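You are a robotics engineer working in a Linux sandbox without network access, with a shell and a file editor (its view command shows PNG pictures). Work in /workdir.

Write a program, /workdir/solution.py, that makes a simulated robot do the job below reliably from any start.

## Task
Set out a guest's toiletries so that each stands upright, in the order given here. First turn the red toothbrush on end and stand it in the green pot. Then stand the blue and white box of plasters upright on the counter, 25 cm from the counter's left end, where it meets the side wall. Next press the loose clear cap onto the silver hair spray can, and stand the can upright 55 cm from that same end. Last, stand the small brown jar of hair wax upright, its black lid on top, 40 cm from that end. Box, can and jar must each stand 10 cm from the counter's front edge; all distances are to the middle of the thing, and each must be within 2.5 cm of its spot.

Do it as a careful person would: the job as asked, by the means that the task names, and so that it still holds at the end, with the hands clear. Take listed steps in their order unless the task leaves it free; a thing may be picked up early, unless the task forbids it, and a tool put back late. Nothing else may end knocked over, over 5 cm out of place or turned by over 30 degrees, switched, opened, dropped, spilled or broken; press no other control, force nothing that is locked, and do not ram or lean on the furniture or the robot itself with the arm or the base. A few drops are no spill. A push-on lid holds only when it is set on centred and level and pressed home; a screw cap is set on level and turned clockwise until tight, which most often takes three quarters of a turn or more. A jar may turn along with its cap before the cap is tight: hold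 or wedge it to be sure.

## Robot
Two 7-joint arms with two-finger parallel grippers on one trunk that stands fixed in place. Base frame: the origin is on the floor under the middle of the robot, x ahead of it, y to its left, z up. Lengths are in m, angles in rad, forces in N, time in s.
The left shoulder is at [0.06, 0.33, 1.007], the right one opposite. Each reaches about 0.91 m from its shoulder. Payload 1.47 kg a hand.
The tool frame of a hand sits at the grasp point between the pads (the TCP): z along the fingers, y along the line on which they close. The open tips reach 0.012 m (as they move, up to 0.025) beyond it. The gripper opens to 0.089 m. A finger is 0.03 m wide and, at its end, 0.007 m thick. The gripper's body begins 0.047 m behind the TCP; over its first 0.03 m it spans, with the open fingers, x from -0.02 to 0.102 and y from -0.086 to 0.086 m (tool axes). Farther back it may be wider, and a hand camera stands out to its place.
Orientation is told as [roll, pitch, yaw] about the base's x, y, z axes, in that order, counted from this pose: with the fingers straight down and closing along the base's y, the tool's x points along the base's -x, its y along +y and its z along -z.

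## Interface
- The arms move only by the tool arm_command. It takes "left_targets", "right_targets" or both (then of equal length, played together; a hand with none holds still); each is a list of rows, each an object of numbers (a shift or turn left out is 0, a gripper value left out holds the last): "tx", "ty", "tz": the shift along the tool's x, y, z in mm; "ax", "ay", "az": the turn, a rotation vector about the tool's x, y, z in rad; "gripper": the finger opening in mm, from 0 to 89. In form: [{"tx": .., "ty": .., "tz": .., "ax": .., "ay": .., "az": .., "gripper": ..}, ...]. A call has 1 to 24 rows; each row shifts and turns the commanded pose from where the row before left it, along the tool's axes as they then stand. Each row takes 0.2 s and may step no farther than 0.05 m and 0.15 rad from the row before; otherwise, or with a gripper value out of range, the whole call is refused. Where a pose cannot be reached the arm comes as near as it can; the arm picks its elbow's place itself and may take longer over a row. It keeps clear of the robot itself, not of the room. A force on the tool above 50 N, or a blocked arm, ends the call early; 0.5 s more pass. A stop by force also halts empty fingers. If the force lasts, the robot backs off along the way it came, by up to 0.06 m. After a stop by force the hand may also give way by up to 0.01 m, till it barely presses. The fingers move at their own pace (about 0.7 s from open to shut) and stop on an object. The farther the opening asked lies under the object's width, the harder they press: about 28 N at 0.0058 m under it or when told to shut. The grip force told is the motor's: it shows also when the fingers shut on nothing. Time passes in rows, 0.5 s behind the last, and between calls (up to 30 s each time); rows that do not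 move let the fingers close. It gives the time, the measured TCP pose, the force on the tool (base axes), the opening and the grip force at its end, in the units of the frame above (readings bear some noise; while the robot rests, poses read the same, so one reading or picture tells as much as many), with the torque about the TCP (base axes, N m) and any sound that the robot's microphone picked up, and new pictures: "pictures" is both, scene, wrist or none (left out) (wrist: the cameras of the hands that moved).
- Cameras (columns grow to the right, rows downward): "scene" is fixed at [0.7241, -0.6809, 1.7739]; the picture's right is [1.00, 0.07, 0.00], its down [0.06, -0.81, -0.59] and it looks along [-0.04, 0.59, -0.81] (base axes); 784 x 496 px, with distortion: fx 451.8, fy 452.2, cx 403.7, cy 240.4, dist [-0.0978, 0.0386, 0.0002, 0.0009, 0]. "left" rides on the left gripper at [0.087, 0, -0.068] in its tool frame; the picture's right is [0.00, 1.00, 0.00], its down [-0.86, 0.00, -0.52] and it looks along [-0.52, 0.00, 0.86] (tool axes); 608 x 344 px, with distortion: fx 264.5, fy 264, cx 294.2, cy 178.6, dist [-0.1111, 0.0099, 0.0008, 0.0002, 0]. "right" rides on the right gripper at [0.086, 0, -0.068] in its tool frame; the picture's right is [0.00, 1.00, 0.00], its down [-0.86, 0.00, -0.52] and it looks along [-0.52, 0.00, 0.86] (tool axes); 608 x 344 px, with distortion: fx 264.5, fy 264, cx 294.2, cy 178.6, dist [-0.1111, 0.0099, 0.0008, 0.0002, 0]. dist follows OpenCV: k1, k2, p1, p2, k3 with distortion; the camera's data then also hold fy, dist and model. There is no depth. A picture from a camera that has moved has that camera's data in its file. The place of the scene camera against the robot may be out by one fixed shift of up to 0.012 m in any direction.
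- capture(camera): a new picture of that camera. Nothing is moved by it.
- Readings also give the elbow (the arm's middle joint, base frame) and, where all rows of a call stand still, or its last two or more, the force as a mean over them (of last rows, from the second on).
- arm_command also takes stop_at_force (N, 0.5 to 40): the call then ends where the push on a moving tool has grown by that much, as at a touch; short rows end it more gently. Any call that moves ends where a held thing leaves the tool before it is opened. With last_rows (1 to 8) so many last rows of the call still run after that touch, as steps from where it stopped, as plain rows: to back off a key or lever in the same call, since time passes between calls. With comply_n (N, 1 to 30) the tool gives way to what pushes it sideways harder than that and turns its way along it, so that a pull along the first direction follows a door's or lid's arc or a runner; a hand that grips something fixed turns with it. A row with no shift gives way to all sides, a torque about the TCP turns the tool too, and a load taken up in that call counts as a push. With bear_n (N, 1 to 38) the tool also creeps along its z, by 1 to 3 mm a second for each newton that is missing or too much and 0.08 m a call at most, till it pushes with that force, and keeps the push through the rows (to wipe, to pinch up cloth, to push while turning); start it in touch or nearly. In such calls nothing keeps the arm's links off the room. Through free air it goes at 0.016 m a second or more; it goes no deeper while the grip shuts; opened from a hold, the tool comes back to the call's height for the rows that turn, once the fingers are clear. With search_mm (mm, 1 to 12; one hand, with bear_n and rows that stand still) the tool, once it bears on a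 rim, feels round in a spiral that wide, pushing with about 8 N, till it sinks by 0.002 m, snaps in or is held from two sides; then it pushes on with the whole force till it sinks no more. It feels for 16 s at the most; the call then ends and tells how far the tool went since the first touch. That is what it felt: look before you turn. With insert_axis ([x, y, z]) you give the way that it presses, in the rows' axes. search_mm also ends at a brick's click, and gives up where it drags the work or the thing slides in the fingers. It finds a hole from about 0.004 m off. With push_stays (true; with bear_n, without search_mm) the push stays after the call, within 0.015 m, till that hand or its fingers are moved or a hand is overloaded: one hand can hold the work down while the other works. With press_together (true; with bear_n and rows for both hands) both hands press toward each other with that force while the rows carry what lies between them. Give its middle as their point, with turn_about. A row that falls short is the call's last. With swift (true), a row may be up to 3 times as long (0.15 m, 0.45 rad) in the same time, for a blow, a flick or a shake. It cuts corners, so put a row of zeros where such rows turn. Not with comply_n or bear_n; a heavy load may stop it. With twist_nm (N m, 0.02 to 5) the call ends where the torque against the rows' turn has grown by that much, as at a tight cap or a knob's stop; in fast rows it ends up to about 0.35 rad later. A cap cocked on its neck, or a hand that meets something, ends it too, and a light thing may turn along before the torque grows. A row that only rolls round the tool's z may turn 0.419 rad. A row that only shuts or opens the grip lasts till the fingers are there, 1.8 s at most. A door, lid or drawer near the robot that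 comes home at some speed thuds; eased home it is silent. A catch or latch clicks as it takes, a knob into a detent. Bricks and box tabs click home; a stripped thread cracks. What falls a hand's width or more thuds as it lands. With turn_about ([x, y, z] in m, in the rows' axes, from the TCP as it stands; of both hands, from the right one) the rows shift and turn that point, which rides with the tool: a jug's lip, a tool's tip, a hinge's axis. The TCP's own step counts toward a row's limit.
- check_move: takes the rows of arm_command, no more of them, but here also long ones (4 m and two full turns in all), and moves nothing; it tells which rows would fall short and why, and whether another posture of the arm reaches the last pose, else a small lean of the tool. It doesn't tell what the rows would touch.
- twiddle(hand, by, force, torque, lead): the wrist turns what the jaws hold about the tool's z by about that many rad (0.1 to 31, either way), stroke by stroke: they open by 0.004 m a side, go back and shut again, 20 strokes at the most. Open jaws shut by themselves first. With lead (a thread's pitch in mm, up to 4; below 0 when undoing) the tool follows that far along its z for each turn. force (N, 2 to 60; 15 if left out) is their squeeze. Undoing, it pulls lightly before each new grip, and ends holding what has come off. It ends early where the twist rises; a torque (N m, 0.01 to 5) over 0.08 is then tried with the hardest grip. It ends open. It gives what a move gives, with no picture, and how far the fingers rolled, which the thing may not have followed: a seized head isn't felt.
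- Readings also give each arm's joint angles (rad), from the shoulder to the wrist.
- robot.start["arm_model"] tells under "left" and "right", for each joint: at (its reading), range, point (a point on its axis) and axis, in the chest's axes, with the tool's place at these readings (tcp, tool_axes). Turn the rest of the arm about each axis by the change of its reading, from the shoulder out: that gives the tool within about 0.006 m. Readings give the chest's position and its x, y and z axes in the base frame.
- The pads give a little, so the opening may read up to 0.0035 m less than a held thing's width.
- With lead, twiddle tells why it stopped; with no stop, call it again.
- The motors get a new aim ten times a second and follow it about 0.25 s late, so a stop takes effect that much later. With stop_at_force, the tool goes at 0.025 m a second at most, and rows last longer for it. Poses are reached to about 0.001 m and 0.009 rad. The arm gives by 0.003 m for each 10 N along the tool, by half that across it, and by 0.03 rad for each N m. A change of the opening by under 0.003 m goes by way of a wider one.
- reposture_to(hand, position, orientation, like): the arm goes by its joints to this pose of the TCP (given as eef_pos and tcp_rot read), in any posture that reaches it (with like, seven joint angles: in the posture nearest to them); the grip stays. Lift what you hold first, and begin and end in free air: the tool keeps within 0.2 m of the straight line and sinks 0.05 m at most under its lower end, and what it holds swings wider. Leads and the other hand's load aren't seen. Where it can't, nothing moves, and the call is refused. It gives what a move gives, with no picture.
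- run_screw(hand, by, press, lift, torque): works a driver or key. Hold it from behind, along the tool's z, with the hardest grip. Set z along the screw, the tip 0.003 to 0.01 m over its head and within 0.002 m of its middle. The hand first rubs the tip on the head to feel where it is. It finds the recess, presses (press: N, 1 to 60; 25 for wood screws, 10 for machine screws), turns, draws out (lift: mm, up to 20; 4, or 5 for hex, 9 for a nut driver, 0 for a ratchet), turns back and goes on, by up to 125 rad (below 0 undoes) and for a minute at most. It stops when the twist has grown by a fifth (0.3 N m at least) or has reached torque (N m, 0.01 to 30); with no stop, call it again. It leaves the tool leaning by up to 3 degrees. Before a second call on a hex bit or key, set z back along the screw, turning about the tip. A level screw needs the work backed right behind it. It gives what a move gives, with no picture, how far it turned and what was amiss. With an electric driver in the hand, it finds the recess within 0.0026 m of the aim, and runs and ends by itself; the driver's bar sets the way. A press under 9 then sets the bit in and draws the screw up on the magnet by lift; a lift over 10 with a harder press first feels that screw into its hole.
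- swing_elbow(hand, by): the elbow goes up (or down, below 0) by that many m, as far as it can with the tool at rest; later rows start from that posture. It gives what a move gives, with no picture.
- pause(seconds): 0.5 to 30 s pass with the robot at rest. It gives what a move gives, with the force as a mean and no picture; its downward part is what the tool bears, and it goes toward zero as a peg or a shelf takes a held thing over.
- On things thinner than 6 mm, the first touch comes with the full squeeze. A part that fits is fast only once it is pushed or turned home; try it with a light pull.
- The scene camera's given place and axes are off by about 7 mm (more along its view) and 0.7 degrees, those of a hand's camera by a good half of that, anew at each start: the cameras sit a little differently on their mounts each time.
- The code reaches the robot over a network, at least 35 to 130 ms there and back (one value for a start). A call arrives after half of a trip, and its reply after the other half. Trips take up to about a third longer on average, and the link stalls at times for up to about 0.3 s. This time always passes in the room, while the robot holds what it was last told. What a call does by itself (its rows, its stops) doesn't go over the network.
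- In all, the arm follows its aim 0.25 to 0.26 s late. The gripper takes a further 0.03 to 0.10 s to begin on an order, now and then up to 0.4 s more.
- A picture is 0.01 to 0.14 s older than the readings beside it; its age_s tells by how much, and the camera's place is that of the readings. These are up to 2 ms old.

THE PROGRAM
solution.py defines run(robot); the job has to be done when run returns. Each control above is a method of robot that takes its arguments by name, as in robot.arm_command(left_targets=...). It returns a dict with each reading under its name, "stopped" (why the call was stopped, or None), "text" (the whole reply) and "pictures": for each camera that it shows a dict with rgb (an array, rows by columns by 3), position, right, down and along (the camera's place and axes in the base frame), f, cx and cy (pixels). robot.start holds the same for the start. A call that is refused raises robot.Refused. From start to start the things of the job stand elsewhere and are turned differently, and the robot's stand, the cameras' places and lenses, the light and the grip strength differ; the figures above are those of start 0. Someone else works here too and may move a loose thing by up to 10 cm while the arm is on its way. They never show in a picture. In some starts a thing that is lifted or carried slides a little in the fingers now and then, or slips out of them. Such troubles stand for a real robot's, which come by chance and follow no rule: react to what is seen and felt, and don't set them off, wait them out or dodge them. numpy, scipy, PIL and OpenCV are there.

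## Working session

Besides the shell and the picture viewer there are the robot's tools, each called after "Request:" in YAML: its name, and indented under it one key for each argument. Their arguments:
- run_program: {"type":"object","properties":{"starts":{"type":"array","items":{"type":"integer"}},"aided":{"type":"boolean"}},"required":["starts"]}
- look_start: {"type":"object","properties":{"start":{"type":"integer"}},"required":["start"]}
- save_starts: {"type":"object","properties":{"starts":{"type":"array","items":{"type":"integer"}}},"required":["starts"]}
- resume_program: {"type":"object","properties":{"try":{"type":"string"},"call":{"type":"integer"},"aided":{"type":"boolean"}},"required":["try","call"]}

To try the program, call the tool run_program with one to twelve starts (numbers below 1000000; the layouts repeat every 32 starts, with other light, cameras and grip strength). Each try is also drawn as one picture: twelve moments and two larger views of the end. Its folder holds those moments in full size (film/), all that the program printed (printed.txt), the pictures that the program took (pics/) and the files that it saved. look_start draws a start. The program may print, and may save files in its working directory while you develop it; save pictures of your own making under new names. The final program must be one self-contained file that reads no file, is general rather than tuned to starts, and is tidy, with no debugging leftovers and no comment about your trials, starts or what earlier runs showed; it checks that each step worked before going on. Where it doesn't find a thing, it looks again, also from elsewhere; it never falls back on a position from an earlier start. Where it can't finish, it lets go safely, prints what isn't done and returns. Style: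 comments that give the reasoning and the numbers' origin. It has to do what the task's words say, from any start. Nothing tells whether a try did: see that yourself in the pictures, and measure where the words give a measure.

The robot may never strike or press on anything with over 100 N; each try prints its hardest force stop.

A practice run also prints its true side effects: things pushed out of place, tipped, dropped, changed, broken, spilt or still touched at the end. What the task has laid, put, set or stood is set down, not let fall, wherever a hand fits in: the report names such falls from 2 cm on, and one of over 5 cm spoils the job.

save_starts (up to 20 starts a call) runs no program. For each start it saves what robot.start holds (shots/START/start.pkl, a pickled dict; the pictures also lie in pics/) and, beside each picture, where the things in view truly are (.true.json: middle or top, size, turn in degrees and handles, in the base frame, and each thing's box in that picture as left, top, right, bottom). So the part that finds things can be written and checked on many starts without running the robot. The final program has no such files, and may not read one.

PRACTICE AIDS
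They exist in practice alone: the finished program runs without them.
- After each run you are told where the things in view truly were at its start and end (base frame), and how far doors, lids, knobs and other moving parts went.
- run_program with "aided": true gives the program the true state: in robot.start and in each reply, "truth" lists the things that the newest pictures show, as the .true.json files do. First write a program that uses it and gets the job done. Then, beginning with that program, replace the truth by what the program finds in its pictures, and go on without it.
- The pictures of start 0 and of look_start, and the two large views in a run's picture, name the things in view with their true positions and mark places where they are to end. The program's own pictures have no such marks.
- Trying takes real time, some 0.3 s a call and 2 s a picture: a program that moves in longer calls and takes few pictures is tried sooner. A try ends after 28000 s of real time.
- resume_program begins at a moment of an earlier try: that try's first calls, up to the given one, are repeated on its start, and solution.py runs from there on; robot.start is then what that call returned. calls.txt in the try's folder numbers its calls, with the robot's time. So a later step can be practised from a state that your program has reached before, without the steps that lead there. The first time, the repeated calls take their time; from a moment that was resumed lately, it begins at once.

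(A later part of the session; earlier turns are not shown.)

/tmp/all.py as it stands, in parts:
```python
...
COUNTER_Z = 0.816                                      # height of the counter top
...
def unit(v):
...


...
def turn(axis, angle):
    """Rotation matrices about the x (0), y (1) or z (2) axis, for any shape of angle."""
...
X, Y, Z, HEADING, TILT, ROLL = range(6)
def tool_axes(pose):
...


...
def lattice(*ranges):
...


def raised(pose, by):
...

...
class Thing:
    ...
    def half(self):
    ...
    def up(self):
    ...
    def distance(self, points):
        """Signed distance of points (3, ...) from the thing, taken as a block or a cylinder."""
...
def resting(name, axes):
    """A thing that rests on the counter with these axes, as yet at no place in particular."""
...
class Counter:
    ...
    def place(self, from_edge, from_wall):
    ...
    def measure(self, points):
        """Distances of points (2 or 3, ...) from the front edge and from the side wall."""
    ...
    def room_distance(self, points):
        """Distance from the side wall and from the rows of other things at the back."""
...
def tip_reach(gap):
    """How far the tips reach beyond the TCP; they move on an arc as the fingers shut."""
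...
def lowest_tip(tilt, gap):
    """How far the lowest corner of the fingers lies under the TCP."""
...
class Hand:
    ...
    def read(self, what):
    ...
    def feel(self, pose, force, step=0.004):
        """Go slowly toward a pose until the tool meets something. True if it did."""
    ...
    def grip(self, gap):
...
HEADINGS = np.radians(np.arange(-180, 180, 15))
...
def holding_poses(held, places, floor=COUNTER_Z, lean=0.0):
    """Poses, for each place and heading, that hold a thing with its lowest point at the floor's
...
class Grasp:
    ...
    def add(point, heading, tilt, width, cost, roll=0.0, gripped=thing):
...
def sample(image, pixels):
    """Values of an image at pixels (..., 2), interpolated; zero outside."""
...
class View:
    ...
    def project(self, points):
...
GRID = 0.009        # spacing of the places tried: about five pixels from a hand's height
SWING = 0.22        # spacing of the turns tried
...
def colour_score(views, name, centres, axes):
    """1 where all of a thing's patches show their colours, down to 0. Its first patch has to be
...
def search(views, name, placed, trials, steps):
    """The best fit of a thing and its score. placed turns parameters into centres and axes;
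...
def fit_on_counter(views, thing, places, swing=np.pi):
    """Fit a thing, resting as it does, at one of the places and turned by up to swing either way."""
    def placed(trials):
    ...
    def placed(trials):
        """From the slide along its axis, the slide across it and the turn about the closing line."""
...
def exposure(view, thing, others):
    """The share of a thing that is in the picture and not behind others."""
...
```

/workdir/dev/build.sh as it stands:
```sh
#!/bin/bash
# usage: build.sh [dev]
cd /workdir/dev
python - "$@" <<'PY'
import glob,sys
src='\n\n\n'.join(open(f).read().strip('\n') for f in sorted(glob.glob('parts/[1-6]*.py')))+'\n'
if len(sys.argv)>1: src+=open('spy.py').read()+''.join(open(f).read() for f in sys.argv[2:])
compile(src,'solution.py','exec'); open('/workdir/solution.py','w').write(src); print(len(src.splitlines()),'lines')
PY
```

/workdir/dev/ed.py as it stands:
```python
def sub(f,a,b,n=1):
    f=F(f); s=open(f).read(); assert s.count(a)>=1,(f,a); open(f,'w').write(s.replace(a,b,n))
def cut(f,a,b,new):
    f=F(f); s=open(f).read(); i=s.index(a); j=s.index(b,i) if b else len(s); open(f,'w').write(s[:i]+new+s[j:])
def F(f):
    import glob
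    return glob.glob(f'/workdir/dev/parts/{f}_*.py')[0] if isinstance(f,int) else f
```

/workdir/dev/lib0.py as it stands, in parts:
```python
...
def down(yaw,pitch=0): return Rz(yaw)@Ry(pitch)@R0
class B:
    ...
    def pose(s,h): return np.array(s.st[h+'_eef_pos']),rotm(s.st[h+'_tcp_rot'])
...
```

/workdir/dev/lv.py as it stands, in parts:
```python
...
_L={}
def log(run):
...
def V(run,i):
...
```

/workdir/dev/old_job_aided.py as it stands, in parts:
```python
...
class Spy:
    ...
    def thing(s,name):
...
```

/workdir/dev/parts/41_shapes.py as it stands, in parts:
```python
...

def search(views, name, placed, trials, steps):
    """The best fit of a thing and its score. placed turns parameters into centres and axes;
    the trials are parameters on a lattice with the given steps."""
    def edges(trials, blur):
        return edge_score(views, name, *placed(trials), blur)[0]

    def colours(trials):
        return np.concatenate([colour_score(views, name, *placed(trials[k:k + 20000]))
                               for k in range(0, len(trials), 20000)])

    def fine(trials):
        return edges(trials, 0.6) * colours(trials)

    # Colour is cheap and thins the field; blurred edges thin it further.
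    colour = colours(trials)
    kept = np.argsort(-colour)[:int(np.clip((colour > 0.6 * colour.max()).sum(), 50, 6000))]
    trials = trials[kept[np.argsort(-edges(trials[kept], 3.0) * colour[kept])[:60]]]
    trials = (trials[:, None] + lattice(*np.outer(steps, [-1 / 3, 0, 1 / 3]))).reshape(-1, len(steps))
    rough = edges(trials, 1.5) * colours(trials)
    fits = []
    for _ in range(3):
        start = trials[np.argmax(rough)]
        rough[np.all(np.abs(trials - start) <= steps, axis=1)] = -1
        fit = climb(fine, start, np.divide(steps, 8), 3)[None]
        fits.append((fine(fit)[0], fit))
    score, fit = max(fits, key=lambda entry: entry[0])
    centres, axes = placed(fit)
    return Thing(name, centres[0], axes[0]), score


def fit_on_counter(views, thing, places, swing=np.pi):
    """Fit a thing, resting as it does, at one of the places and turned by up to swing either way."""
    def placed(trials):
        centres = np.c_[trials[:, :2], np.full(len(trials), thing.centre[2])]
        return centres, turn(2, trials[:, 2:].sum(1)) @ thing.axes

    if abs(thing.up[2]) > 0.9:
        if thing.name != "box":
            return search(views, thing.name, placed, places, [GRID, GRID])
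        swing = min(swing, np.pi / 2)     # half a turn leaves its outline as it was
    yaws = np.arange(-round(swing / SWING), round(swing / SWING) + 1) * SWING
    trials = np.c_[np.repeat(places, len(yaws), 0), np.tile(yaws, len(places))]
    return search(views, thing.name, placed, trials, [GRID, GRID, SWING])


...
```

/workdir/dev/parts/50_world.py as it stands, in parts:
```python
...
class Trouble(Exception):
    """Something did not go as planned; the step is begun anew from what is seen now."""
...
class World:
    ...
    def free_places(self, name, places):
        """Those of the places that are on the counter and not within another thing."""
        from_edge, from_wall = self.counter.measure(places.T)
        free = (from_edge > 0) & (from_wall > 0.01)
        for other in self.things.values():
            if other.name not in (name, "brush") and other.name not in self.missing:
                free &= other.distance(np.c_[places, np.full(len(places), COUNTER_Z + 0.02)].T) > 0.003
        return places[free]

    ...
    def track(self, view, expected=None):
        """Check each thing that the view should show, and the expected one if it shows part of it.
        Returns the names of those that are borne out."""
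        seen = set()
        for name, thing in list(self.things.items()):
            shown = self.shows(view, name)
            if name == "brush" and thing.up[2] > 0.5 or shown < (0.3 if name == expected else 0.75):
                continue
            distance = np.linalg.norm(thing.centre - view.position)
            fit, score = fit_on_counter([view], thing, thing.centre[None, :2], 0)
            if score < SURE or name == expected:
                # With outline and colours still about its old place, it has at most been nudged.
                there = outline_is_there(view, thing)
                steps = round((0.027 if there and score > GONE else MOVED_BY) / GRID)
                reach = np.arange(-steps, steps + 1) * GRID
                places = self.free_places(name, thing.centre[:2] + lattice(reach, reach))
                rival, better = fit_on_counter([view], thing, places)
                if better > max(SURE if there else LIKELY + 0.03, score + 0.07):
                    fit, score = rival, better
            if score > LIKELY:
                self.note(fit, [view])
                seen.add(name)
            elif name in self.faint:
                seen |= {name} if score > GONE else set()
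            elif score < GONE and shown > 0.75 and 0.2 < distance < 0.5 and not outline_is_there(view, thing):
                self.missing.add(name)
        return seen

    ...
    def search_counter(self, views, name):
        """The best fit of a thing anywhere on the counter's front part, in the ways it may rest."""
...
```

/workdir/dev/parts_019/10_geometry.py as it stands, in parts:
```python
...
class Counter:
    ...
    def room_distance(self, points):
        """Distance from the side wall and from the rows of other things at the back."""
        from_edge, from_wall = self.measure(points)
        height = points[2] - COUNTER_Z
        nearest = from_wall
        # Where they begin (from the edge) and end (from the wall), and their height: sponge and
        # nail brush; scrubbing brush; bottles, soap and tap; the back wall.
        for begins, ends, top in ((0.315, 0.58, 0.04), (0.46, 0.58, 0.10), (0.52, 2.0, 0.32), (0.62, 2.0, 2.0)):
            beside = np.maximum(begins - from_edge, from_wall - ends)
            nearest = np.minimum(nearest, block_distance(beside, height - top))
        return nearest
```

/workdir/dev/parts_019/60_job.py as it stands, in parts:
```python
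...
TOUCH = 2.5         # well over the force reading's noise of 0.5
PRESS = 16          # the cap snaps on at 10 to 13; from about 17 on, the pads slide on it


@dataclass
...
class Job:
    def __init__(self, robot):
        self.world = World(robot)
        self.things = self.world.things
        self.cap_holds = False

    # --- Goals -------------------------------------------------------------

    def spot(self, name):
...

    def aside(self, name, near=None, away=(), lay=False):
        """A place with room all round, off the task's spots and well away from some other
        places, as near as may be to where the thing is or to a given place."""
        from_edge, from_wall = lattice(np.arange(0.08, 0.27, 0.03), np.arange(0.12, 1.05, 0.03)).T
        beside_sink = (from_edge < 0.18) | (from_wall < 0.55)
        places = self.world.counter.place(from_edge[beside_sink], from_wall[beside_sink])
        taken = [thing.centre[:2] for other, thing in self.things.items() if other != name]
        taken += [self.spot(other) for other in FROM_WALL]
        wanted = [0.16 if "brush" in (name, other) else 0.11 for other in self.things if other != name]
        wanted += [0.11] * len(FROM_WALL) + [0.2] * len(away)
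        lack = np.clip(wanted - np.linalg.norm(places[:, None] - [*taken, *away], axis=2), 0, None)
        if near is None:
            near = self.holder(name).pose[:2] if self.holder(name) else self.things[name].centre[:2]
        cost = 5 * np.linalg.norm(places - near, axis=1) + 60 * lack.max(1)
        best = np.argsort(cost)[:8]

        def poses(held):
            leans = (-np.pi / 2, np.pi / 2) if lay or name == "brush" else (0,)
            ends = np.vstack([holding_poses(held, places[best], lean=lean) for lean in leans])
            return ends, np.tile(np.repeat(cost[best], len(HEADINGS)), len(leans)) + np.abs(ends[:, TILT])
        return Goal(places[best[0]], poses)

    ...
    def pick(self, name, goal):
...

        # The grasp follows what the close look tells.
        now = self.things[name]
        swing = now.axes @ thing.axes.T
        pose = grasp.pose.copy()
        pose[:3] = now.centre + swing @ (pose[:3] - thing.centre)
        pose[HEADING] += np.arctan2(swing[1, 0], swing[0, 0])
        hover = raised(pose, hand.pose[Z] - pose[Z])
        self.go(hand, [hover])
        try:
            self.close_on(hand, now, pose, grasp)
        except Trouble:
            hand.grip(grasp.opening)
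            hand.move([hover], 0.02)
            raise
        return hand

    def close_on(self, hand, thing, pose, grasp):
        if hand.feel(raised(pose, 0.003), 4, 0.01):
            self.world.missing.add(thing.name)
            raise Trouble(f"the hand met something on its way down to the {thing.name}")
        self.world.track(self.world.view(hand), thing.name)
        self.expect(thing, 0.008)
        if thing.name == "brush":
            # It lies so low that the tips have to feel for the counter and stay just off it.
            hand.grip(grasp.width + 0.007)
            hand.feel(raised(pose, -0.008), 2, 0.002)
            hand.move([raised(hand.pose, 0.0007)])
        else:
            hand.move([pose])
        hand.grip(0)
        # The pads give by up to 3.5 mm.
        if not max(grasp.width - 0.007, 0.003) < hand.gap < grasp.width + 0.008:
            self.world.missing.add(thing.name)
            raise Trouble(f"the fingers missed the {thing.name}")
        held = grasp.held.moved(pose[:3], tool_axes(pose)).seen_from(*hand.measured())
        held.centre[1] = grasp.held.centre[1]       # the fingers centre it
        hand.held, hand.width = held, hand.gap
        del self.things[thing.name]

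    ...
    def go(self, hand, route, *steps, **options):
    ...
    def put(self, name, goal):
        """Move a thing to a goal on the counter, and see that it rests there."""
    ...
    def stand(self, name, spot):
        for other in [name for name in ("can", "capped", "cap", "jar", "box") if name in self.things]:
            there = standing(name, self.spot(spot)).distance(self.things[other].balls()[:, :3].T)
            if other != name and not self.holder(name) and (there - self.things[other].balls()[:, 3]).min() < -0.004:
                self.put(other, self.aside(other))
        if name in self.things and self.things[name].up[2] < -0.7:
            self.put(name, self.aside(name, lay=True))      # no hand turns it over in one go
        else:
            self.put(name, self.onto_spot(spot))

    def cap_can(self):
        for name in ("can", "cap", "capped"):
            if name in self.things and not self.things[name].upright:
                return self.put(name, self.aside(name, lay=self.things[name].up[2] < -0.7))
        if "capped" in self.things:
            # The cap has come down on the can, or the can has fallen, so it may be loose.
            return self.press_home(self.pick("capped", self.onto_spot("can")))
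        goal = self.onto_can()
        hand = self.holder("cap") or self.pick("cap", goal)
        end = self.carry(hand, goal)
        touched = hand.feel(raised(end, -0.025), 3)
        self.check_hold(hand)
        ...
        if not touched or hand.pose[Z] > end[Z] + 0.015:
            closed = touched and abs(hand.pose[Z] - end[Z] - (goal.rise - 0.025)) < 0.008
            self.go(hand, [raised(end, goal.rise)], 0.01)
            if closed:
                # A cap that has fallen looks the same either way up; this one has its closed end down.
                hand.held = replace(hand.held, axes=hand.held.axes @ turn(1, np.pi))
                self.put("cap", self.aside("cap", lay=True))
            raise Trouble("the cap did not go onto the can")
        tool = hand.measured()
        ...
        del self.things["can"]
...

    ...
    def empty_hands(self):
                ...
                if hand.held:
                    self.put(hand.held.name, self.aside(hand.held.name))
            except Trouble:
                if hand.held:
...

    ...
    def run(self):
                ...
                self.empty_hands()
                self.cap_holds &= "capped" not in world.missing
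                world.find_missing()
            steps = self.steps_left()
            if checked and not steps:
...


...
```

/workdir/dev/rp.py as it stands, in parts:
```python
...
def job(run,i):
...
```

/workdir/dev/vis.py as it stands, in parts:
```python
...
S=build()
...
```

```bash
cd /workdir/dev; export OMP_NUM_THREADS=1 OPENBLAS_NUM_THREADS=1; cat > t_way.py <<'E'
from lv import *
import lv
def tints(v,cap):
    k=np.arange(60); disc=0.021*np.sqrt((k[:,None]+.5)/60)*np.c_[np.cos(2.4*k),np.sin(2.4*k),0*k]
    out=[]
    for end in (1,-1):
        pts=cap.centre+(disc+[0,0,end*0.03])@cap.axes.T; px=v.project(pts)
        c=S.sample(v.colours,px); ok=S.sample(v.shown,px)>.9
        out.append(np.median(c[ok],0) if ok.sum()>20 else np.full(3,np.nan))
    return np.array(out)
rows=[]
for run in sorted(glob.glob('/workdir/runs/019*')+glob.glob('/workdir/runs/015*')):
    run=run.split('/')[-1]; L=log(run)
    for i,e in enumerate(L):
        t=e['truth'].get('hair spray cap')
        if not t or t['centre'][2]>.847 or 'things' not in e or not any(x[0]=='cap' for x in e['things']): continue
        d=np.linalg.norm(np.array(e['pic']['position'])-t['centre'])
        if d>.5: continue
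        v=V(run,i); cap=v.things['cap']
        if S.exposure(v,cap,[x for x in v.things.values() if x is not cap])<.9: continue
        a=tints(v,cap); ray=S.unit(v.position-cap.centre); rows.append((d,np.degrees(np.arccos(ray[2])),*(a[0]-a[1]),a[0,2],run,i))
    lv._L.clear()
for r in sorted(rows,key=lambda r:r[1]): print(np.round(r[:6],3),*r[6:])
for run,idx in (('016_start1',(29,30)),('016_start2',(29,30))):
    vs=[V(run,i) for i in idx]; t=vs[0].e['truth']['hair spray cap']; c=np.array(t['centre']); r=np.arange(-1,2)*.009
    th,s=S.fit_on_counter(vs,S.resting('cap',S.turn(1,np.pi/2)),c[:2]+S.lattice(r,r))
    for v in vs: a=tints(v,th); print(run,np.round(th.up,2),np.round(a[0]-a[1],3),np.degrees(np.arccos(S.unit(v.position-th.centre)@th.up)))
E
python t_way.py | awk 'NR%2==0 || /016/'
```

```text
[ 3.320e-01  8.752e+00 -2.000e-03 -0.000e+00  2.000e-03  2.100e-02] 019_start96 34
[ 3.230e-01  1.215e+01 -3.000e-03 -0.000e+00  3.000e-03  3.300e-02] 019_start75 23
[ 3.2200e-01  1.2467e+01 -3.0000e-03 -0.0000e+00  2.0000e-03  2.9000e-02] 019_start90 24
[ 3.2400e-01  1.2784e+01  8.0000e-03 -2.0000e-03 -0.0000e+00  2.7000e-02] 015_start58 28
[ 3.2300e-01  1.3016e+01 -7.0000e-03 -0.0000e+00  1.0000e-03  2.7000e-02] 019_start74 28
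[ 3.240e-01  1.305e+01 -4.000e-03 -0.000e+00  2.000e-03  3.400e-02] 019_start92 24
[ 3.220e-01  1.327e+01 -1.000e-03 -1.000e-03  4.000e-03  2.700e-02] 019_start72 24
[ 1.8500e-01  1.4962e+01  6.0000e-03 -1.0000e-03  7.0000e-03  3.7000e-02] 015_start64 26
[ 3.1100e-01  1.5853e+01  3.2000e-02 -2.0000e-03 -2.0000e-03  2.7000e-02] 015_start67 23
[ 3.1000e-01  1.6112e+01 -8.0000e-03  0.0000e+00  8.0000e-03  3.2000e-02] 019_start70 23
[ 3.1100e-01  1.6187e+01  3.6000e-02 -3.0000e-03  1.0000e-03  4.4000e-02] 015_start61 23
[ 1.8300e-01  1.6305e+01 -9.0000e-03 -0.0000e+00  4.0000e-03  3.7000e-02] 019_start96 36
[ 3.1000e-01  1.6331e+01  4.5000e-02 -4.0000e-03  0.0000e+00  3.0000e-02] 015_start62 24
[ 3.1000e-01  1.7093e+01 -8.0000e-03 -0.0000e+00  6.0000e-03  3.1000e-02] 015_start68 30
[3.4000e-01 1.7559e+01 9.0000e-03 0.0000e+00 5.0000e-03 5.5000e-02] 019_start96 25
[ 3.1400e-01  1.8157e+01 -2.0000e-03  1.0000e-03  8.0000e-03  6.1000e-02] 015_start65 24
[1.7700e-01 2.1847e+01 1.2000e-02 0.0000e+00 1.6000e-02 5.0000e-02] 019_start75 25
[ 1.7500e-01  2.3308e+01 -1.3000e-02 -1.0000e-03  1.3000e-02  4.4000e-02] 019_start90 26
[ 1.7700e-01  2.3852e+01  1.1300e-01 -5.0000e-03  1.1000e-02  4.8000e-02] 019_start92 26
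[ 1.7700e-01  2.4199e+01  4.9000e-02 -1.0000e-03  1.3000e-02  4.5000e-02] 015_start57 26
[1.7500e-01 2.4722e+01 4.0000e-02 0.0000e+00 1.7000e-02 4.6000e-02] 019_start72 26
[2.1800e-01 2.5485e+01 4.7000e-02 1.0000e-03 2.1000e-02 5.9000e-02] 015_start60 22
[ 2.2100e-01  2.8055e+01  8.1000e-02 -2.0000e-03  1.1000e-02  5.6000e-02] 015_start64 22
[ 2.2000e-01  2.8338e+01  1.2000e-01 -0.0000e+00  2.0000e-02  5.2000e-02] 015_start60 27
[ 1.6600e-01  2.9615e+01 -2.5000e-02 -0.0000e+00  2.2000e-02  5.3000e-02] 015_start66 33
[ 1.6400e-01  2.9698e+01 -6.0000e-02  3.0000e-03  2.5000e-02  5.1000e-02] 019_start69 26
[ 2.0500e-01  3.0787e+01  9.5000e-02 -5.0000e-03  1.4000e-02  5.0000e-02] 019_start97 20
[ 1.6500e-01  3.0831e+01 -2.9000e-02  2.0000e-03  2.8000e-02  5.4000e-02] 019_start71 26
[ 1.6800e-01  3.1171e+01 -4.7000e-02  3.0000e-03  2.7000e-02  5.3000e-02] 019_start97 26
[ 1.6700e-01  3.1514e+01 -1.6000e-02  4.0000e-03  2.7000e-02  5.1000e-02] 015_start59 26
[ 1.6600e-01  3.1902e+01 -6.3000e-02  4.0000e-03  2.9000e-02  5.7000e-02] 015_start62 26
[ 2.4700e-01  3.2078e+01  2.8000e-02 -1.0000e-03  2.4000e-02  5.6000e-02] 019_start90 22
[ 1.6700e-01  3.2571e+01  8.5000e-02 -3.0000e-03  9.0000e-03  4.6000e-02] 015_start68 32
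[ 1.2600e-01  3.3442e+01  1.1500e-01 -3.0000e-03  9.0000e-03  4.1000e-02] 019_start91 28
[ 4.6300e-01  3.3765e+01  8.2000e-02 -2.0000e-03  1.4000e-02  4.6000e-02] 015_start62 11
[ 1.2600e-01  3.4023e+01  7.7000e-02 -3.0000e-03  1.5000e-02  4.3000e-02] 015_start58 32
[ 1.8400e-01  3.4474e+01  9.7000e-02 -2.0000e-03  1.1000e-02  5.2000e-02] 015_start64 20
[ 1.8300e-01  3.4729e+01  1.2700e-01 -1.0000e-03  2.2000e-02  5.3000e-02] 015_start60 25
[ 3.4400e-01  3.4745e+01  8.9000e-02 -2.0000e-03  1.4000e-02  4.8000e-02] 015_start57 15
[ 1.690e-01  3.515e+01  6.900e-02 -1.000e-03  2.100e-02  5.900e-02] 015_start60 24
[ 4.7500e-01  3.5421e+01  1.1800e-01 -3.0000e-03  1.5000e-02  5.6000e-02] 019_start75 8
[ 4.750e-01  3.543e+01  1.160e-01 -1.000e-03  1.700e-02  5.600e-02] 019_start75 12
[ 1.6900e-01  3.5627e+01  1.2600e-01 -2.0000e-03  1.8000e-02  5.9000e-02] 015_start65 28
[ 4.7500e-01  3.5856e+01  1.0000e-01 -7.0000e-03  6.0000e-03  5.4000e-02] 019_start74 12
[ 4.7500e-01  3.5866e+01  1.0000e-01 -1.1000e-02  4.0000e-03  5.2000e-02] 019_start74 6
[ 4.7600e-01  3.6232e+01  1.1200e-01 -4.0000e-03  1.6000e-02  5.2000e-02] 015_start68 6
[ 4.7600e-01  3.6232e+01  1.1400e-01 -1.0000e-03  1.3000e-02  5.2000e-02] 015_start68 13
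[ 4.7600e-01  3.6232e+01  1.1300e-01 -5.0000e-03  1.6000e-02  5.2000e-02] 015_start68 19
[ 1.8700e-01  3.6276e+01  1.1500e-01 -4.0000e-03  1.6000e-02  4.5000e-02] 015_start56 20
[ 4.8200e-01  3.7007e+01  7.1000e-02 -1.0000e-03  1.9000e-02  5.7000e-02] 019_start90 6
[ 4.8800e-01  3.7206e+01  1.0000e-01 -5.0000e-03  7.0000e-03  4.8000e-02] 015_start66 6
[ 4.8800e-01  3.7214e+01  9.8000e-02 -5.0000e-03  7.0000e-03  5.0000e-02] 015_start66 8
[ 4.8800e-01  3.7214e+01  9.9000e-02 -4.0000e-03  7.0000e-03  5.1000e-02] 015_start66 15
[ 4.8200e-01  3.7279e+01  7.2000e-02 -2.0000e-03  1.4000e-02  5.7000e-02] 015_start58 10
[ 4.8200e-01  3.7286e+01  6.5000e-02 -4.0000e-03  1.4000e-02  5.7000e-02] 015_start58 8
[ 4.8500e-01  3.7582e+01  9.6000e-02 -1.0000e-03  1.3000e-02  5.3000e-02] 015_start65 8
[ 4.8500e-01  3.7586e+01  9.5000e-02 -1.0000e-03  1.4000e-02  5.5000e-02] 015_start65 11
[ 4.880e-01  3.776e+01  9.100e-02 -4.000e-03  9.000e-03  4.900e-02] 015_start56 6
[ 4.8800e-01  3.7787e+01  9.6000e-02 -6.0000e-03  6.0000e-03  4.8000e-02] 015_start61 6
[ 4.8800e-01  3.7796e+01  8.7000e-02 -4.0000e-03  7.0000e-03  4.9000e-02] 015_start61 8
[ 4.8800e-01  3.7958e+01  1.0300e-01 -8.0000e-03  1.2000e-02  6.1000e-02] 015_start67 6
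[ 4.8800e-01  3.7963e+01  1.0600e-01 -8.0000e-03  1.1000e-02  6.2000e-02] 015_start67 8
[ 2.6300e-01  3.8307e+01  6.9000e-02 -1.0000e-03  1.8000e-02  4.7000e-02] 019_start73 22
[ 2.5800e-01  4.0425e+01  9.0000e-02 -3.0000e-03  1.6000e-02  4.1000e-02] 019_start69 22
[ 2.6000e-01  4.1762e+01  9.5000e-02 -4.0000e-03  1.5000e-02  4.2000e-02] 019_start70 21
[ 2.6200e-01  4.1788e+01  9.4000e-02 -5.0000e-03  1.4000e-02  4.4000e-02] 015_start62 22
[ 4.0400e-01  4.2008e+01  9.8000e-02 -1.0000e-02  8.0000e-03  7.3000e-02] 019_start74 19
[ 1.2000e-01  4.2721e+01  6.1000e-02 -0.0000e+00  2.1000e-02  4.4000e-02] 019_start69 28
[ 1.240e-01  4.322e+01  1.550e-01 -9.000e-03  5.000e-03  4.500e-02] 019_start70 27
[ 1.2200e-01  4.3658e+01  7.4000e-02 -5.0000e-03  1.5000e-02  4.7000e-02] 015_start56 28
[1.2200e-01 4.3973e+01 6.6000e-02 0.0000e+00 2.8000e-02 4.8000e-02] 015_start65 37
[ 1.2500e-01  4.4261e+01  4.5000e-02 -3.0000e-03  2.6000e-02  4.8000e-02] 019_start97 28
[ 3.7700e-01  4.5024e+01  1.4200e-01 -8.0000e-03  1.1000e-02  6.4000e-02] 019_start91 15
[ 2.3300e-01  4.5478e+01  9.6000e-02 -5.0000e-03  1.4000e-02  4.5000e-02] 019_start91 22
[ 1.230e-01  4.559e+01  1.430e-01 -9.000e-03  2.000e-03  4.200e-02] 015_start68 34
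[ 2.5300e-01  4.5722e+01  7.5000e-02 -3.0000e-03  1.1000e-02  3.7000e-02] 015_start57 22
[ 4.510e-01  4.598e+01  1.040e-01 -4.000e-03  1.300e-02  6.800e-02] 019_start90 15
[ 1.230e-01  4.683e+01  5.800e-02 -1.000e-03  2.000e-02  4.700e-02] 015_start61 27
[ 1.6800e-01  4.7586e+01 -3.0000e-03  1.0000e-03  2.2000e-02  6.4000e-02] 015_start65 20
[ 2.3100e-01  4.8397e+01  1.0800e-01 -3.0000e-03  1.6000e-02  4.8000e-02] 015_start62 20
[ 2.2700e-01  4.8757e+01  9.6000e-02 -2.0000e-03  1.7000e-02  4.7000e-02] 015_start68 26
[ 2.320e-01  4.904e+01  6.500e-02 -1.200e-02  1.000e-02  6.400e-02] 019_start74 24
[ 2.2500e-01  4.9978e+01  7.9000e-02 -7.0000e-03  1.0000e-02  5.2000e-02] 015_start66 27
[ 2.3900e-01  5.3104e+01  1.4400e-01 -6.0000e-03  1.8000e-02  4.1000e-02] 019_start72 22
[ 2.0600e-01  5.3734e+01  1.0600e-01 -2.0000e-03  1.8000e-02  4.8000e-02] 019_start91 20
[ 3.330e-01  5.412e+01  8.800e-02 -8.000e-03  1.500e-02  8.100e-02] 019_start74 21
[ 3.1400e-01  5.7344e+01  3.3700e-01 -7.0000e-03  2.0000e-03  3.3000e-02] 019_start91 17
[ 2.7700e-01  5.7942e+01  9.6000e-02 -3.0000e-03  1.8000e-02  5.9000e-02] 019_start72 17
[ 3.0200e-01  6.0839e+01  4.8000e-02 -2.0000e-03  1.9000e-02  7.1000e-02] 019_start96 20
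[2.0800e-01 6.7112e+01 9.0000e-03 5.0000e-03 1.8000e-02 6.8000e-02] 019_start92 19
016_start1 [-0.61  0.79  0.  ] [ 0.088 -0.001 -0.009] 82.38983035760621
016_start1 [-0.61  0.79  0.  ] [ 0.188 -0.003  0.006] 103.17589560319789
016_start2 [ 0.98 -0.21  0.  ] [ 0.028 -0.006  0.017] 102.03266340429533
016_start2 [ 0.98 -0.21  0.  ] [-0.015  0.003  0.018] 96.48706670899756
```

```bash
cd /workdir/dev; for s in 11 8; do echo == $s; grep -v 'plan_pick.*None\|fit n=' ../runs/016_start$s/log.txt | sed -n '/FORCED/,$p' | cut -c1-190 | head -42; done
```

```text
== 11
[ 82  152.6] !! FORCED DROP ('cap', 'frac', 0.9, 0) [0.51, 0.16, 1.07, 4.25, 0.21, 0.0]
[ 83  153.7]   !! box of plasters moved [0.48, 0.335, 0.868] -> [0.48, 0.342, 0.868] tilt 0 yaw -90.0->-90.0 hands [0.27 0.84]
[ 83  153.7]   !! hair spray cap moved [0.515, 0.161, 1.056] -> [0.52, 0.279, 0.849] tilt 106 yaw 53.0->-22.0 hands [0.25 0.8 ]
[ 83  153.7]    heard: thud
[ 84  155.3]   !! hair spray cap moved [0.52, 0.279, 0.849] -> [0.544, 0.269, 0.842] tilt 90 yaw -22.0->100.0 hands [0.25 0.8 ]
[ 84  155.3]    load 0.19
[ 86  158.2]   let go cap [514.7, 159.3, 1052.9] up [-0.0, -0.01, 1.0] x [-0.75, 0.66, 0.0] err [-29.3, -109.7, 210.9] tilt 90 yaw 100.0
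[ 86  158.2] !! TROUBLE the cap slipped out of the fingers
[ 86  158.2] !! find missing {'cap'}
[ 87  163.1]     view left 32 [0.48, 0.26, 1.16, 6.28, 0.5, 0.0]
[ 89  165.7]     view left 33 [0.48, 0.06, 1.16, 6.28, 0.5, 0.0]
[ 90  165.7] plan_pick left cap [0.55, 0.27, 0.85, 6.46, -0.52, -0.15] 1.9s
[ 92  173.6]     view left 34 [0.55, 0.27, 1.08, 6.46, -0.52, -0.15]
[ 93  173.6]     view right 35 [0.35, -0.42, 1.21, -1.84, -0.5, 0.0]
[ 95  176.4]     view left 36 [0.55, 0.27, 0.92, 6.46, -0.52, -0.15]
[ 96  176.4]     view right 37 [0.35, -0.42, 1.21, -1.84, -0.5, 0.0]
[ 99  182.1]    feel 4 False short of aim [-0.4, 1.8, -0.3] F [0.1, 0.7, 0.0] gap 0.0816
[ 99  182.1]     view left 38 [0.55, 0.27, 0.85, 6.45, -0.52, -0.15]
[102  185.1]   holding cap 0.0514 err [2.0, 0.3, -0.2] tilt 89 yaw 101.0
[105  195.4]    feel 6 False short of aim [-1.2, 0.9, 1.4] F [0.4, 0.8, -0.3] gap 0.0514
[105  195.4]     view left 39 [0.61, 0.29, 0.87, 4.97, 1.05, 0.0]
[106  195.4]     view right 40 [0.35, -0.42, 1.21, -1.84, -0.5, 0.0]
[107  195.4]   carried to [0.61, 0.29, 0.85, 4.97, 1.05, 0.0] 0.0514 1.3s cap err [-0.6, -0.8, 2.5] tilt 179 yaw -45.0
[108  198.0]    feel 2.5 True short of aim [-1.1, -5.7, 33.1] F [-0.6, -0.3, -0.8] gap 0.0514
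[109  199.2]   let go cap [608.5, 276.6, 849.2] up [-0.0, -0.01, 1.0] x [0.37, -0.93, -0.01] err [-0.5, -1.4, 3.2] tilt 180 yaw -46.0
[110  200.2]   !! stop: stopped in row 2 (left hand): the arm was blocked; the commanded pose is now the measured one
[110  200.2] !! TROUBLE the left arm was stopped: stopped in row 2 (left hand): the arm was blocked
[110  200.2] plan_pick left cap [0.61, 0.28, 0.87, 4.97, 0.0, 0.0] 2.2s
[112  207.2]     view left 41 [0.61, 0.28, 1.08, 4.97, 0.0, 0.0]
[113  207.2]     view right 42 [0.35, -0.42, 1.21, -1.84, -0.5, 0.0]
[115  209.9]     view left 43 [0.61, 0.28, 0.92, 4.97, 0.0, 0.0]
[116  209.9]     view right 44 [0.35, -0.42, 1.21, -1.84, -0.5, 0.0]
[119  214.7]    feel 4 False short of aim [0.8, -0.7, -0.7] F [0.4, 1.1, -0.1] gap 0.0823
[119  214.7]     view left 45 [0.61, 0.28, 0.87, 4.97, 0.0, 0.0]
[122  217.6]   holding cap 0.0513 err [0.6, -1.5, 3.2] tilt 180 yaw -46.0
[124  226.5]    feel 6 False short of aim [0.0, 0.3, 1.4] F [0.4, 0.2, -0.7] gap 0.0513
[124  226.5]     view left 46 [0.49, 0.11, 1.09, 3.14, 0.01, 0.0]
[125  226.5]     view right 47 [0.35, -0.42, 1.21, -1.84, -0.5, 0.0]
[126  226.5]     inhand cap shift [0.0, 0.0, -4.5] turn 0.000 | old err [-1.7, -0.2, 2.6] tilt 179 yaw -152.0 | new err [-1.6, -0.2, 7.1] tilt 179 yaw -152.0
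[127  228.1]   carried to [0.49, 0.12, 1.01, 3.14, 0.01, 0.0] 0.0513 0.9s cap err [-1.4, 0.3, 7.1] tilt 179 yaw -152.0
[128  230.5]    feel 3 True short of aim [0.7, 1.3, 84.7] F [0.3, -0.5, 0.3] gap 0.0513
[129  232.1] !! TROUBLE no way to carry the cap
== 8
```

```bash
cd /workdir/dev; grep -v 'plan_pick.*None' ../runs/016_start7/log.txt | sed -n '/FORCED/,$p' | grep -v 'fit n=.* \(can\|cap\|jar\|pot\) ' | cut -c1-200 | head -60
```

```text
[ 55  109.8] !! FORCED DROP ('box', 'tip', 0.05, 0.7) [0.53, 0.23, 1.0, 7.85, 0.7, 0.0]
[ 57  112.3]    load -0.27
[ 59  114.7]   let go box [532.4, 261.6, 972.6] up [0.0, -0.64, 0.77] x [0.01, -0.77, -0.64] err [-1.6, 48.6, 120.6] tilt 90 yaw 11.0
[ 59  114.7] !! TROUBLE the box slipped out of the fingers
[ 59  114.7] !! find missing {'box'}
[ 60  119.3]     view left 19 [0.53, 0.28, 1.16, 6.28, 0.5, 0.0]
[ 62  121.2]   !! stop: stopped in row 2 (left hand): the arm was blocked (forearm on something outside); the commanded pose is now the measured one
[ 62  121.2] !! no travel left
[ 63  123.2]     view left 20 [0.65, 0.26, 1.16, 6.28, 0.5, 0.0]
[ 64  123.2]       fit n=1205 v=2 d=0.51 s=0.01 box [423.8, 428.8, 868.5] up [0.0, 0.0, 1.0] x [0.69, -0.73, 0.0] err [-110.2, 215.8, 16.5] tilt 90 yaw 11.0
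[ 64  123.2]       fit n=4790 v=2 d=0.73 s=0.01 box [713.0, -344.8, 868.5] up [0.0, 0.0, 1.0] x [0.0, 1.0, 0.0] err [179.0, -557.8, 16.5] tilt 90 yaw 11.0
[ 64  123.2]       fit n=1205 v=2 d=0.52 s=0.01 box [423.8, 428.9, 852.0] up [0.69, -0.73, 0.0] x [0.0, -0.0, -1.0] err [-110.2, 215.9, 0.0] tilt 90 yaw 11.0
[ 64  123.2]       fit n=4790 v=2 d=0.74 s=0.01 box [713.0, -351.2, 852.0] up [-0.0, -1.0, 0.0] x [-0.0, -0.0, -1.0] err [179.0, -564.2, 0.0] tilt 90 yaw 11.0
[ 64  123.2]       fit n=1205 v=2 d=0.53 s=0.01 box [429.5, 389.1, 829.0] up [0.96, 0.29, 0.0] x [-0.29, 0.96, 0.0] err [-104.5, 176.1, -23.0] tilt 90 yaw 11.0
[ 64  123.2]       fit n=4790 v=2 d=0.78 s=0.01 box [733.8, -376.4, 829.0] up [-0.03, -1.0, 0.0] x [1.0, -0.03, 0.0] err [199.8, -589.4, -23.0] tilt 90 yaw 11.0
[ 65  129.9]   !! stop: stopped in row 7 (left hand): the arm was blocked; the commanded pose is now the measured one
[ 65  129.9] !! no travel left
[ 66  131.9]     view left 21 [0.59, 0.28, 1.16, 6.28, 0.5, 0.0]
[ 67  131.9]       fit n=1205 v=2 d=0.46 s=0.01 box [429.2, 376.0, 868.5] up [0.0, 0.0, 1.0] x [0.86, 0.5, 0.0] err [-104.8, 163.0, 16.5] tilt 90 yaw 11.0
[ 67  131.9]       fit n=4790 v=2 d=0.75 s=0.01 box [712.4, -344.8, 868.5] up [0.0, 0.0, 1.0] x [0.01, 1.0, 0.0] err [178.4, -557.8, 16.5] tilt 90 yaw 11.0
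[ 67  131.9]       fit n=1205 v=2 d=0.47 s=0.01 box [440.0, 371.1, 852.0] up [1.0, 0.03, 0.0] x [0.0, 0.0, -1.0] err [-94.0, 158.1, 0.0] tilt 90 yaw 11.0
[ 67  131.9]       fit n=4790 v=2 d=0.76 s=0.01 box [712.1, -349.1, 852.0] up [-0.02, -1.0, 0.0] x [-0.0, -0.0, -1.0] err [178.1, -562.1, 0.0] tilt 90 yaw 11.0
[ 67  131.9]       fit n=1205 v=2 d=0.48 s=0.01 box [511.0, 424.4, 829.0] up [-1.0, 0.06, 0.0] x [-0.06, -1.0, 0.0] err [-23.0, 211.4, -23.0] tilt 90 yaw 11.0
[ 67  131.9]       fit n=4790 v=2 d=0.80 s=0.01 box [731.6, -376.5, 829.0] up [-0.08, -1.0, 0.0] x [1.0, -0.08, 0.0] err [197.6, -589.5, -23.0] tilt 90 yaw 11.0
[ 68  140.2]     view left 22 [0.59, -0.04, 1.16, 6.28, 0.5, 0.0]
[ 69  140.2]       fit n=1205 v=2 d=0.46 s=0.16 box [544.0, 182.2, 868.5] up [0.0, 0.0, 1.0] x [-0.0, 1.0, 0.0] err [10.0, -30.8, 16.5] tilt 90 yaw 11.0
[ 69  140.2]       fit n=4790 v=2 d=0.72 s=0.01 box [714.7, -633.7, 868.5] up [0.0, 0.0, 1.0] x [-0.07, 1.0, 0.0] err [180.7, -846.7, 16.5] tilt 90 yaw 11.0
[ 69  140.2]       fit n=1205 v=2 d=0.49 s=0.38 box [536.1, 212.0, 852.0] up [0.02, -1.0, 0.0] x [0.0, -0.0, -1.0] err [2.1, -1.0, 0.0] tilt 90 yaw 11.0
[ 69  140.2]       fit n=4790 v=2 d=0.74 s=0.01 box [714.9, -649.6, 852.0] up [0.01, -1.0, 0.0] x [0.0, -0.0, -1.0] err [180.9, -862.6, 0.0] tilt 90 yaw 11.0
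[ 69  140.2]       fit n=1205 v=2 d=0.50 s=0.12 box [476.4, 145.2, 829.0] up [0.92, 0.39, 0.0] x [-0.39, 0.92, 0.0] err [-57.6, -67.8, -23.0] tilt 90 yaw 11.0
[ 69  140.2]       fit n=4790 v=2 d=0.74 s=0.01 box [735.9, -620.8, 829.0] up [0.03, -1.0, 0.0] x [1.0, 0.03, 0.0] err [201.9, -833.8, -23.0] tilt 90 yaw 11.0
[ 69  140.2] plan_pick left box [0.54, 0.19, 0.86, 4.74, -0.35, 0.0] 0.8s
[ 71  150.5]     view left 23 [0.54, 0.19, 1.08, 4.74, -0.35, 0.0]
[ 72  150.5]     view right 24 [0.36, -0.42, 1.21, -1.96, -0.45, 0.0]
[ 73  150.5]       fit n=1 v=1 d=0.29 s=0.41 box [534.2, 214.9, 852.0] up [0.01, -1.0, 0.0] x [0.0, -0.0, -1.0] err [0.2, 1.9, 0.0] tilt 90 yaw 11.0
[ 74  153.0]     view left 25 [0.54, 0.19, 0.94, 4.74, -0.35, 0.0]
[ 75  153.0]     view right 26 [0.36, -0.42, 1.21, -1.96, -0.45, 0.0]
[ 76  153.0]       fit n=1 v=1 d=0.18 s=0.37 box [534.8, 214.4, 852.0] up [-0.0, -1.0, 0.0] x [-0.0, -0.0, -1.0] err [0.8, 1.4, 0.0] tilt 90 yaw 11.0
[ 76  153.0]       fit n=633 v=1 d=0.18 s=0.37 box [534.8, 214.4, 852.0] up [-0.0, -1.0, 0.0] x [-0.0, -0.0, -1.0] err [0.8, 1.4, 0.0] tilt 90 yaw 11.0
[ 78  158.8]    feel 4 False short of aim [1.3, 0.5, 1.3] F [0.7, 0.3, -0.6] gap 0.0557
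[ 78  158.8]     view left 27 [0.53, 0.19, 0.86, 4.71, -0.35, 0.0]
[ 79  158.8]       fit n=1 v=1 d=0.14 s=0.36 box [534.5, 218.3, 852.0] up [0.01, -1.0, 0.0] x [0.0, -0.0, -1.0] err [0.5, 5.3, 0.0] tilt 90 yaw 11.0
[ 79  158.8]       fit n=633 v=1 d=0.22 s=0.50 box [492.5, 292.2, 852.0] up [-0.15, 0.99, 0.0] x [-0.0, 0.0, -1.0] err [-41.5, 79.2, 0.0] tilt 90 yaw 11.0
[ 79  158.8] !! TROUBLE the box has moved
[ 81  162.4] plan_pick left box [0.49, 0.31, 0.86, 8.01, -0.17, 0.0] 0.3s
[ 84  171.2]     view left 28 [0.49, 0.31, 1.08, 8.01, -0.17, 0.0]
[ 85  171.2]     view right 29 [0.36, -0.42, 1.21, -1.96, -0.45, 0.0]
[ 86  171.2]       fit n=1 v=1 d=0.31 s=0.08 box [501.4, 282.4, 852.0] up [-0.35, 0.94, 0.0] x [-0.0, 0.0, -1.0] err [-32.6, 69.4, 0.0] tilt 90 yaw 11.0
[ 86  171.2]       fit n=537 v=1 d=0.34 s=0.31 box [533.9, 218.7, 852.0] up [-0.04, 1.0, 0.0] x [-0.0, 0.0, -1.0] err [-0.1, 5.7, 0.0] tilt 90 yaw 11.0
[ 86  171.2] !! TROUBLE the box has moved
[ 86  171.2] plan_pick left box [0.53, 0.24, 0.86, 7.89, -0.35, 0.0] 1.2s
[ 88  175.8]     view left 30 [0.53, 0.24, 1.08, 7.89, -0.35, 0.0]
[ 89  175.8]     view right 31 [0.36, -0.42, 1.21, -1.96, -0.45, 0.0]
[ 90  175.8]       fit n=1 v=1 d=0.29 s=0.01 box [534.5, 220.3, 852.0] up [-0.03, 1.0, 0.0] x [-0.0, 0.0, -1.0] err [0.5, 7.3, 0.0] tilt 90 yaw 11.0
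[ 90  175.8]       fit n=637 v=1 d=0.28 s=0.01 box [533.9, 252.0, 852.0] up [-0.01, 1.0, 0.0] x [-0.0, 0.0, -1.0] err [-0.1, 39.0, 0.0] tilt 90 yaw 11.0
[ 91  178.6]     view left 32 [0.53, 0.24, 0.94, 7.89, -0.35, 0.0]
[ 92  178.6]     view right 33 [0.36, -0.42, 1.21, -1.96, -0.45, 0.0]
[ 93  178.6]       fit n=1 v=1 d=0.19 s=0.01 box [533.4, 212.9, 852.0] up [-0.01, 1.0, 0.0] x [-0.0, 0.0, -1.0] err [-0.6, -0.1, 0.0] tilt 90 yaw 11.0
[ 93  178.6]       fit n=637 v=1 d=0.29 s=0.01 box [625.0, 112.7, 852.0] up [0.5, -0.86, 0.0] x [0.0, -0.0, -1.0] err [91.0, -100.3, 0.0] tilt 90 yaw 11.0
[ 95  190.2]     view right 34 [0.26, 0.14, 1.05, 3.4, -0.53, 0.0]
```

```bash
cd /workdir/dev; cut -c1-160 ../runs/016_start8/log.txt | grep -v 'fit n=' | head -14; python - <<'E'
from ed import *
sub(10,'''        # Where they begin (from the edge) and end (from the wall), and their height: sponge and
        # nail brush; scrubbing brush; bottles, soap and tap; the back wall.
        for begins, ends, top in ((0.315, 0.58, 0.04), (0.46, 0.58, 0.10), (0.52, 2.0, 0.32), (0.62, 2.0, 2.0)):
            beside = np.maximum(begins - from_edge, from_wall - ends)
''','''        # Their front (from the edge), their two ends (from the wall) and their height: nail brush
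        # and sponge; scrubbing brush; bottles, soap and tap; the back wall.
        for front, left, right, top in ((0.315, 0.36, 0.58, 0.04), (0.46, 0, 0.58, 0.10),
                                        (0.52, 0, 2.0, 0.32), (0.62, 0, 2.0, 2.0)):
            beside = np.maximum(front - from_edge, np.abs(from_wall - (left + right) / 2) - (right - left) / 2)
''')
sub(50,'''        """Those of the places that are on the counter and not within another thing."""
        from_edge, from_wall = self.counter.measure(places.T)
        free = (from_edge > 0) & (from_wall > 0.01)
        for other in self.things.values():
            if other.name not in (name, "brush") and other.name not in self.missing:
                free &= other.distance(np.c_[places, np.full(len(places), COUNTER_Z + 0.02)].T) > 0.003
''','''        """Those of the places that are on the counter and not within another thing."""
        points = np.c_[places, np.full(len(places), COUNTER_Z + 0.02)].T
        free = (self.counter.measure(points)[0] > 0) & (self.counter.room_distance(points) > 0.01)
        for other in self.things.values():
            if other.name not in (name, "brush") and other.name not in self.missing:
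                free &= other.distance(points) > 0.003
''')
sub(41,'''def search(views, name, placed, trials, steps):
    """The best fit of a thing and its score. placed turns parameters into centres and axes;
    the trials are parameters on a lattice with the given steps."""''','''def search(views, name, placed, trials, steps, trust=0.0):
    """The best fit of a thing and its score. placed turns parameters into centres and axes;
    the trials are parameters on a lattice with the given steps. Its colours get at least trust."""''')
sub(41,'''        return np.concatenate([colour_score(views, name, *placed(trials[k:k + 20000]))
                               for k in range(0, len(trials), 20000)])
''','''        return np.concatenate([np.maximum(colour_score(views, name, *placed(trials[k:k + 20000])), trust)
                               for k in range(0, len(trials), 20000)])
''')
sub(41,'''def fit_on_counter(views, thing, places, swing=np.pi):''','''def fit_on_counter(views, thing, places, swing=np.pi, trust=0.0):''')
sub(41,'''            return search(views, thing.name, placed, places, [GRID, GRID])''','''            return search(views, thing.name, placed, places, [GRID, GRID], trust)''')
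sub(41,'''trials, [GRID, GRID, SWING])''','''trials, [GRID, GRID, SWING], trust)''')
sub(50,'''            fit, score = fit_on_counter([view], thing, thing.centre[None, :2], 0)
''','''            # The box is blue only on two sides, so in its known place a good outline has to do.
            fit, score = fit_on_counter([view], thing, thing.centre[None, :2], 0, 0.65 * (name == "box"))
''')
# probe
sub(60,'''        self.cap_holds = False

''','''        self.cap_holds = False
        self.cap_in_doubt = False       # it has been lost from sight, and may be upside down

''')
sub(60,'''        self.go(hand, [hover])
        try:
''','''        self.go(hand, [hover])
        if name == "cap" and self.cap_in_doubt and now.upright:
            self.feel_for_top(hand, now)
            hand.grip(grasp.opening)
        try:
''')
sub(60,'''    def close_on(self, hand, thing, pose, grasp):''','''    def feel_for_top(self, hand, cap):
        """The clear cap looks the same either way up, so the shut tips feel whether they go into it."""
        hover, inside = hand.pose, hand.pose.copy()
        inside[:3] = cap.centre - tip_reach(0) * tool_axes(hover)[:, 2]
        inside[Z] = cap.centre[Z] + cap.half[Z] + lowest_tip(hover[TILT], 0) - 0.008
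        hand.grip(0)
        self.go(hand, [raised(inside, 0.02)], 0.01)
        closed = hand.feel(inside, TOUCH)
        self.go(hand, [raised(inside, 0.02), hover], 0.01)
        if not closed:
            self.things["cap"] = replace(cap, axes=cap.axes @ turn(1, np.pi))
            raise Trouble("the cap stands upside down")
        self.cap_in_doubt = False

    def close_on(self, hand, thing, pose, grasp):''')
sub(60,'''            closed = touched and abs(hand.pose[Z] - end[Z] - (goal.rise - 0.025)) < 0.008
            self.go(hand, [raised(end, goal.rise)], 0.01)
            if closed:
                # A cap that has fallen looks the same either way up; this one has its closed end down.
                hand.held = replace(hand.held, axes=hand.held.axes @ turn(1, np.pi))
                self.put("cap", self.aside("cap", lay=True))
''','''            self.go(hand, [raised(end, goal.rise)], 0.01)
''')
sub(60,'''                self.cap_holds &= "capped" not in world.missing
''','''                self.cap_holds &= "capped" not in world.missing
                self.cap_in_doubt |= bool(world.missing & {"cap", "capped"})
''')
sub(60,'''    def aside(self, name, near=None, away=(), lay=False):
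        """A place with room all round, off the task's spots and well away from some other
        places, as near as may be to where the thing is or to a given place."""''','''    def aside(self, name, near=None, away=(), leans=(0,)):
        """A place with room all round, off the task's spots and well away from some other
        places, as near as may be to where the thing is or to a given place. The thing is to
        stand there, or to rest turned from that by one of the leans."""''')
sub(60,'''        best = np.argsort(cost)[:8]

        def poses(held):
            leans = (-np.pi / 2, np.pi / 2) if lay or name == "brush" else (0,)
            ends = np.vstack([holding_poses(held, places[best], lean=lean) for lean in leans])
            return ends, np.tile(np.repeat(cost[best], len(HEADINGS)), len(leans)) + np.abs(ends[:, TILT])
''','''        best = np.argsort(cost)[:8]
        leans = LYING if name == "brush" else leans

        def poses(held):
            ends = np.vstack([holding_poses(held, places[best], lean=lean) for lean in leans])
            return ends, np.repeat(np.add.outer(np.abs(leans), cost[best]), len(HEADINGS)) + np.abs(ends[:, TILT])
''')
sub(60,'''PRESS = 16 ''','''LYING = (-np.pi / 2, np.pi / 2)
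PRESS = 16 ''')
sub(60,'''self.aside(name, lay=True))      # no hand''','''self.aside(name, leans=LYING))      # no hand''')
sub(60,'''self.aside(name, lay=self.things[name].up[2] < -0.7))''','''self.aside(name, leans=LYING if self.things[name].up[2] < -0.7 else (0,)))''')
sub(60,'''                    self.put(hand.held.name, self.aside(hand.held.name))
''','''                    self.put(hand.held.name, self.aside(hand.held.name, leans=(0, *LYING, np.pi)))
''')
s=open(F(60)).read()
s=s.replace('''LYING = (-np.pi / 2, np.pi / 2)
PRESS = 16          # the cap snaps on at 10 to 13; from about 17 on, the pads slide on it
''','''PRESS = 16          # the cap snaps on at 10 to 13; from about 17 on, the pads slide on it
LYING = (-np.pi / 2, np.pi / 2)
''')
open(F(60),'w').write(s)
E
grep -n 'lay=' parts/*; ./build.sh dev hook_drop.py
export OMP_NUM_THREADS=1 OPENBLAS_NUM_THREADS=1; cat > t_lie2.py <<'E'
from lv import *
import rp,time
for run,idx in (('016_start1',(29,30)),('016_start2',(29,30)),('016_start11',(32,33))):
    vs=[V(run,i) for i in idx]; j=rp.job(run,idx[1]); w=j.world; w.surveyed=True; w.missing={'cap'}
    t0=time.time(); th,s=w.search_counter(vs,'cap'); print(run,s,th.centre,th.up,vs[0].e['truth']['hair spray cap']['centre'],time.time()-t0)
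E
python t_lie2.py
```

```text
[  0    0.0]     view left 2 [0.39, 0.25, 1.17, 3.14, -0.0, 0.0]
[  0    0.0]    calib [85.8, 0.5, -70.3, 1.0] 0.55
[  0    0.0]     view right 2 [0.38, -0.08, 1.14, 3.14, -0.0, 0.0]
[  0    0.0]    calib [88.9, 0.0, -70.9, -3.0] 0.56
[  0    0.0]    counter [373.0, 480.0] -0.002 0.26 true [380.0, 480.0]
[  2    7.7]     view right 2 [0.47, -0.34, 1.16, 0.0, 0.5, 0.0]
[  5   14.9]     view left 3 [0.47, 0.04, 1.16, 0.0, 0.5, 0.0]
[  7   17.6]     view left 4 [0.47, 0.26, 1.16, 0.0, 0.5, 0.0]
[  8   17.6]    counter [216.7, 481.0] -0.001 0.12 true [380.0, 480.0]
[  9   29.8] plan_pick right brush [0.48, -0.14, 0.84, 0.42, 0.0, 0.0] 1.9s
[ 11   35.5]     view right 5 [0.48, -0.14, 1.08, 0.42, 0.0, 0.0]
[ 12   35.5]     view left 6 [0.32, 0.27, 1.21, 1.61, -0.5, 0.0]
[ 14   38.6]     view right 7 [0.48, -0.14, 0.89, 0.42, 0.0, 0.0]
[ 15   38.6]     view left 8 [0.32, 0.27, 1.21, 1.61, -0.5, 0.0]
1987 lines
016_start1 0.24474044669477374 [0.54672843 0.13267574 0.842     ] [-6.14133069e-01  7.89202492e-01  6.12323400e-17] [0.544, 0.132, 0.842] 1.364351749420166
016_start2 0.2736805417998556 [0.59796577 0.19329069 0.842     ] [-9.76947729e-01  2.13478654e-01  6.12323400e-17] [0.599, 0.192, 0.842] 1.3782076835632324
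016_start11 0.25940754479898437 [0.54417142 0.26831812 0.842     ] [9.84871287e-01 1.73287472e-01 6.12323400e-17] [0.544, 0.269, 0.842] 1.2739875316619873
```

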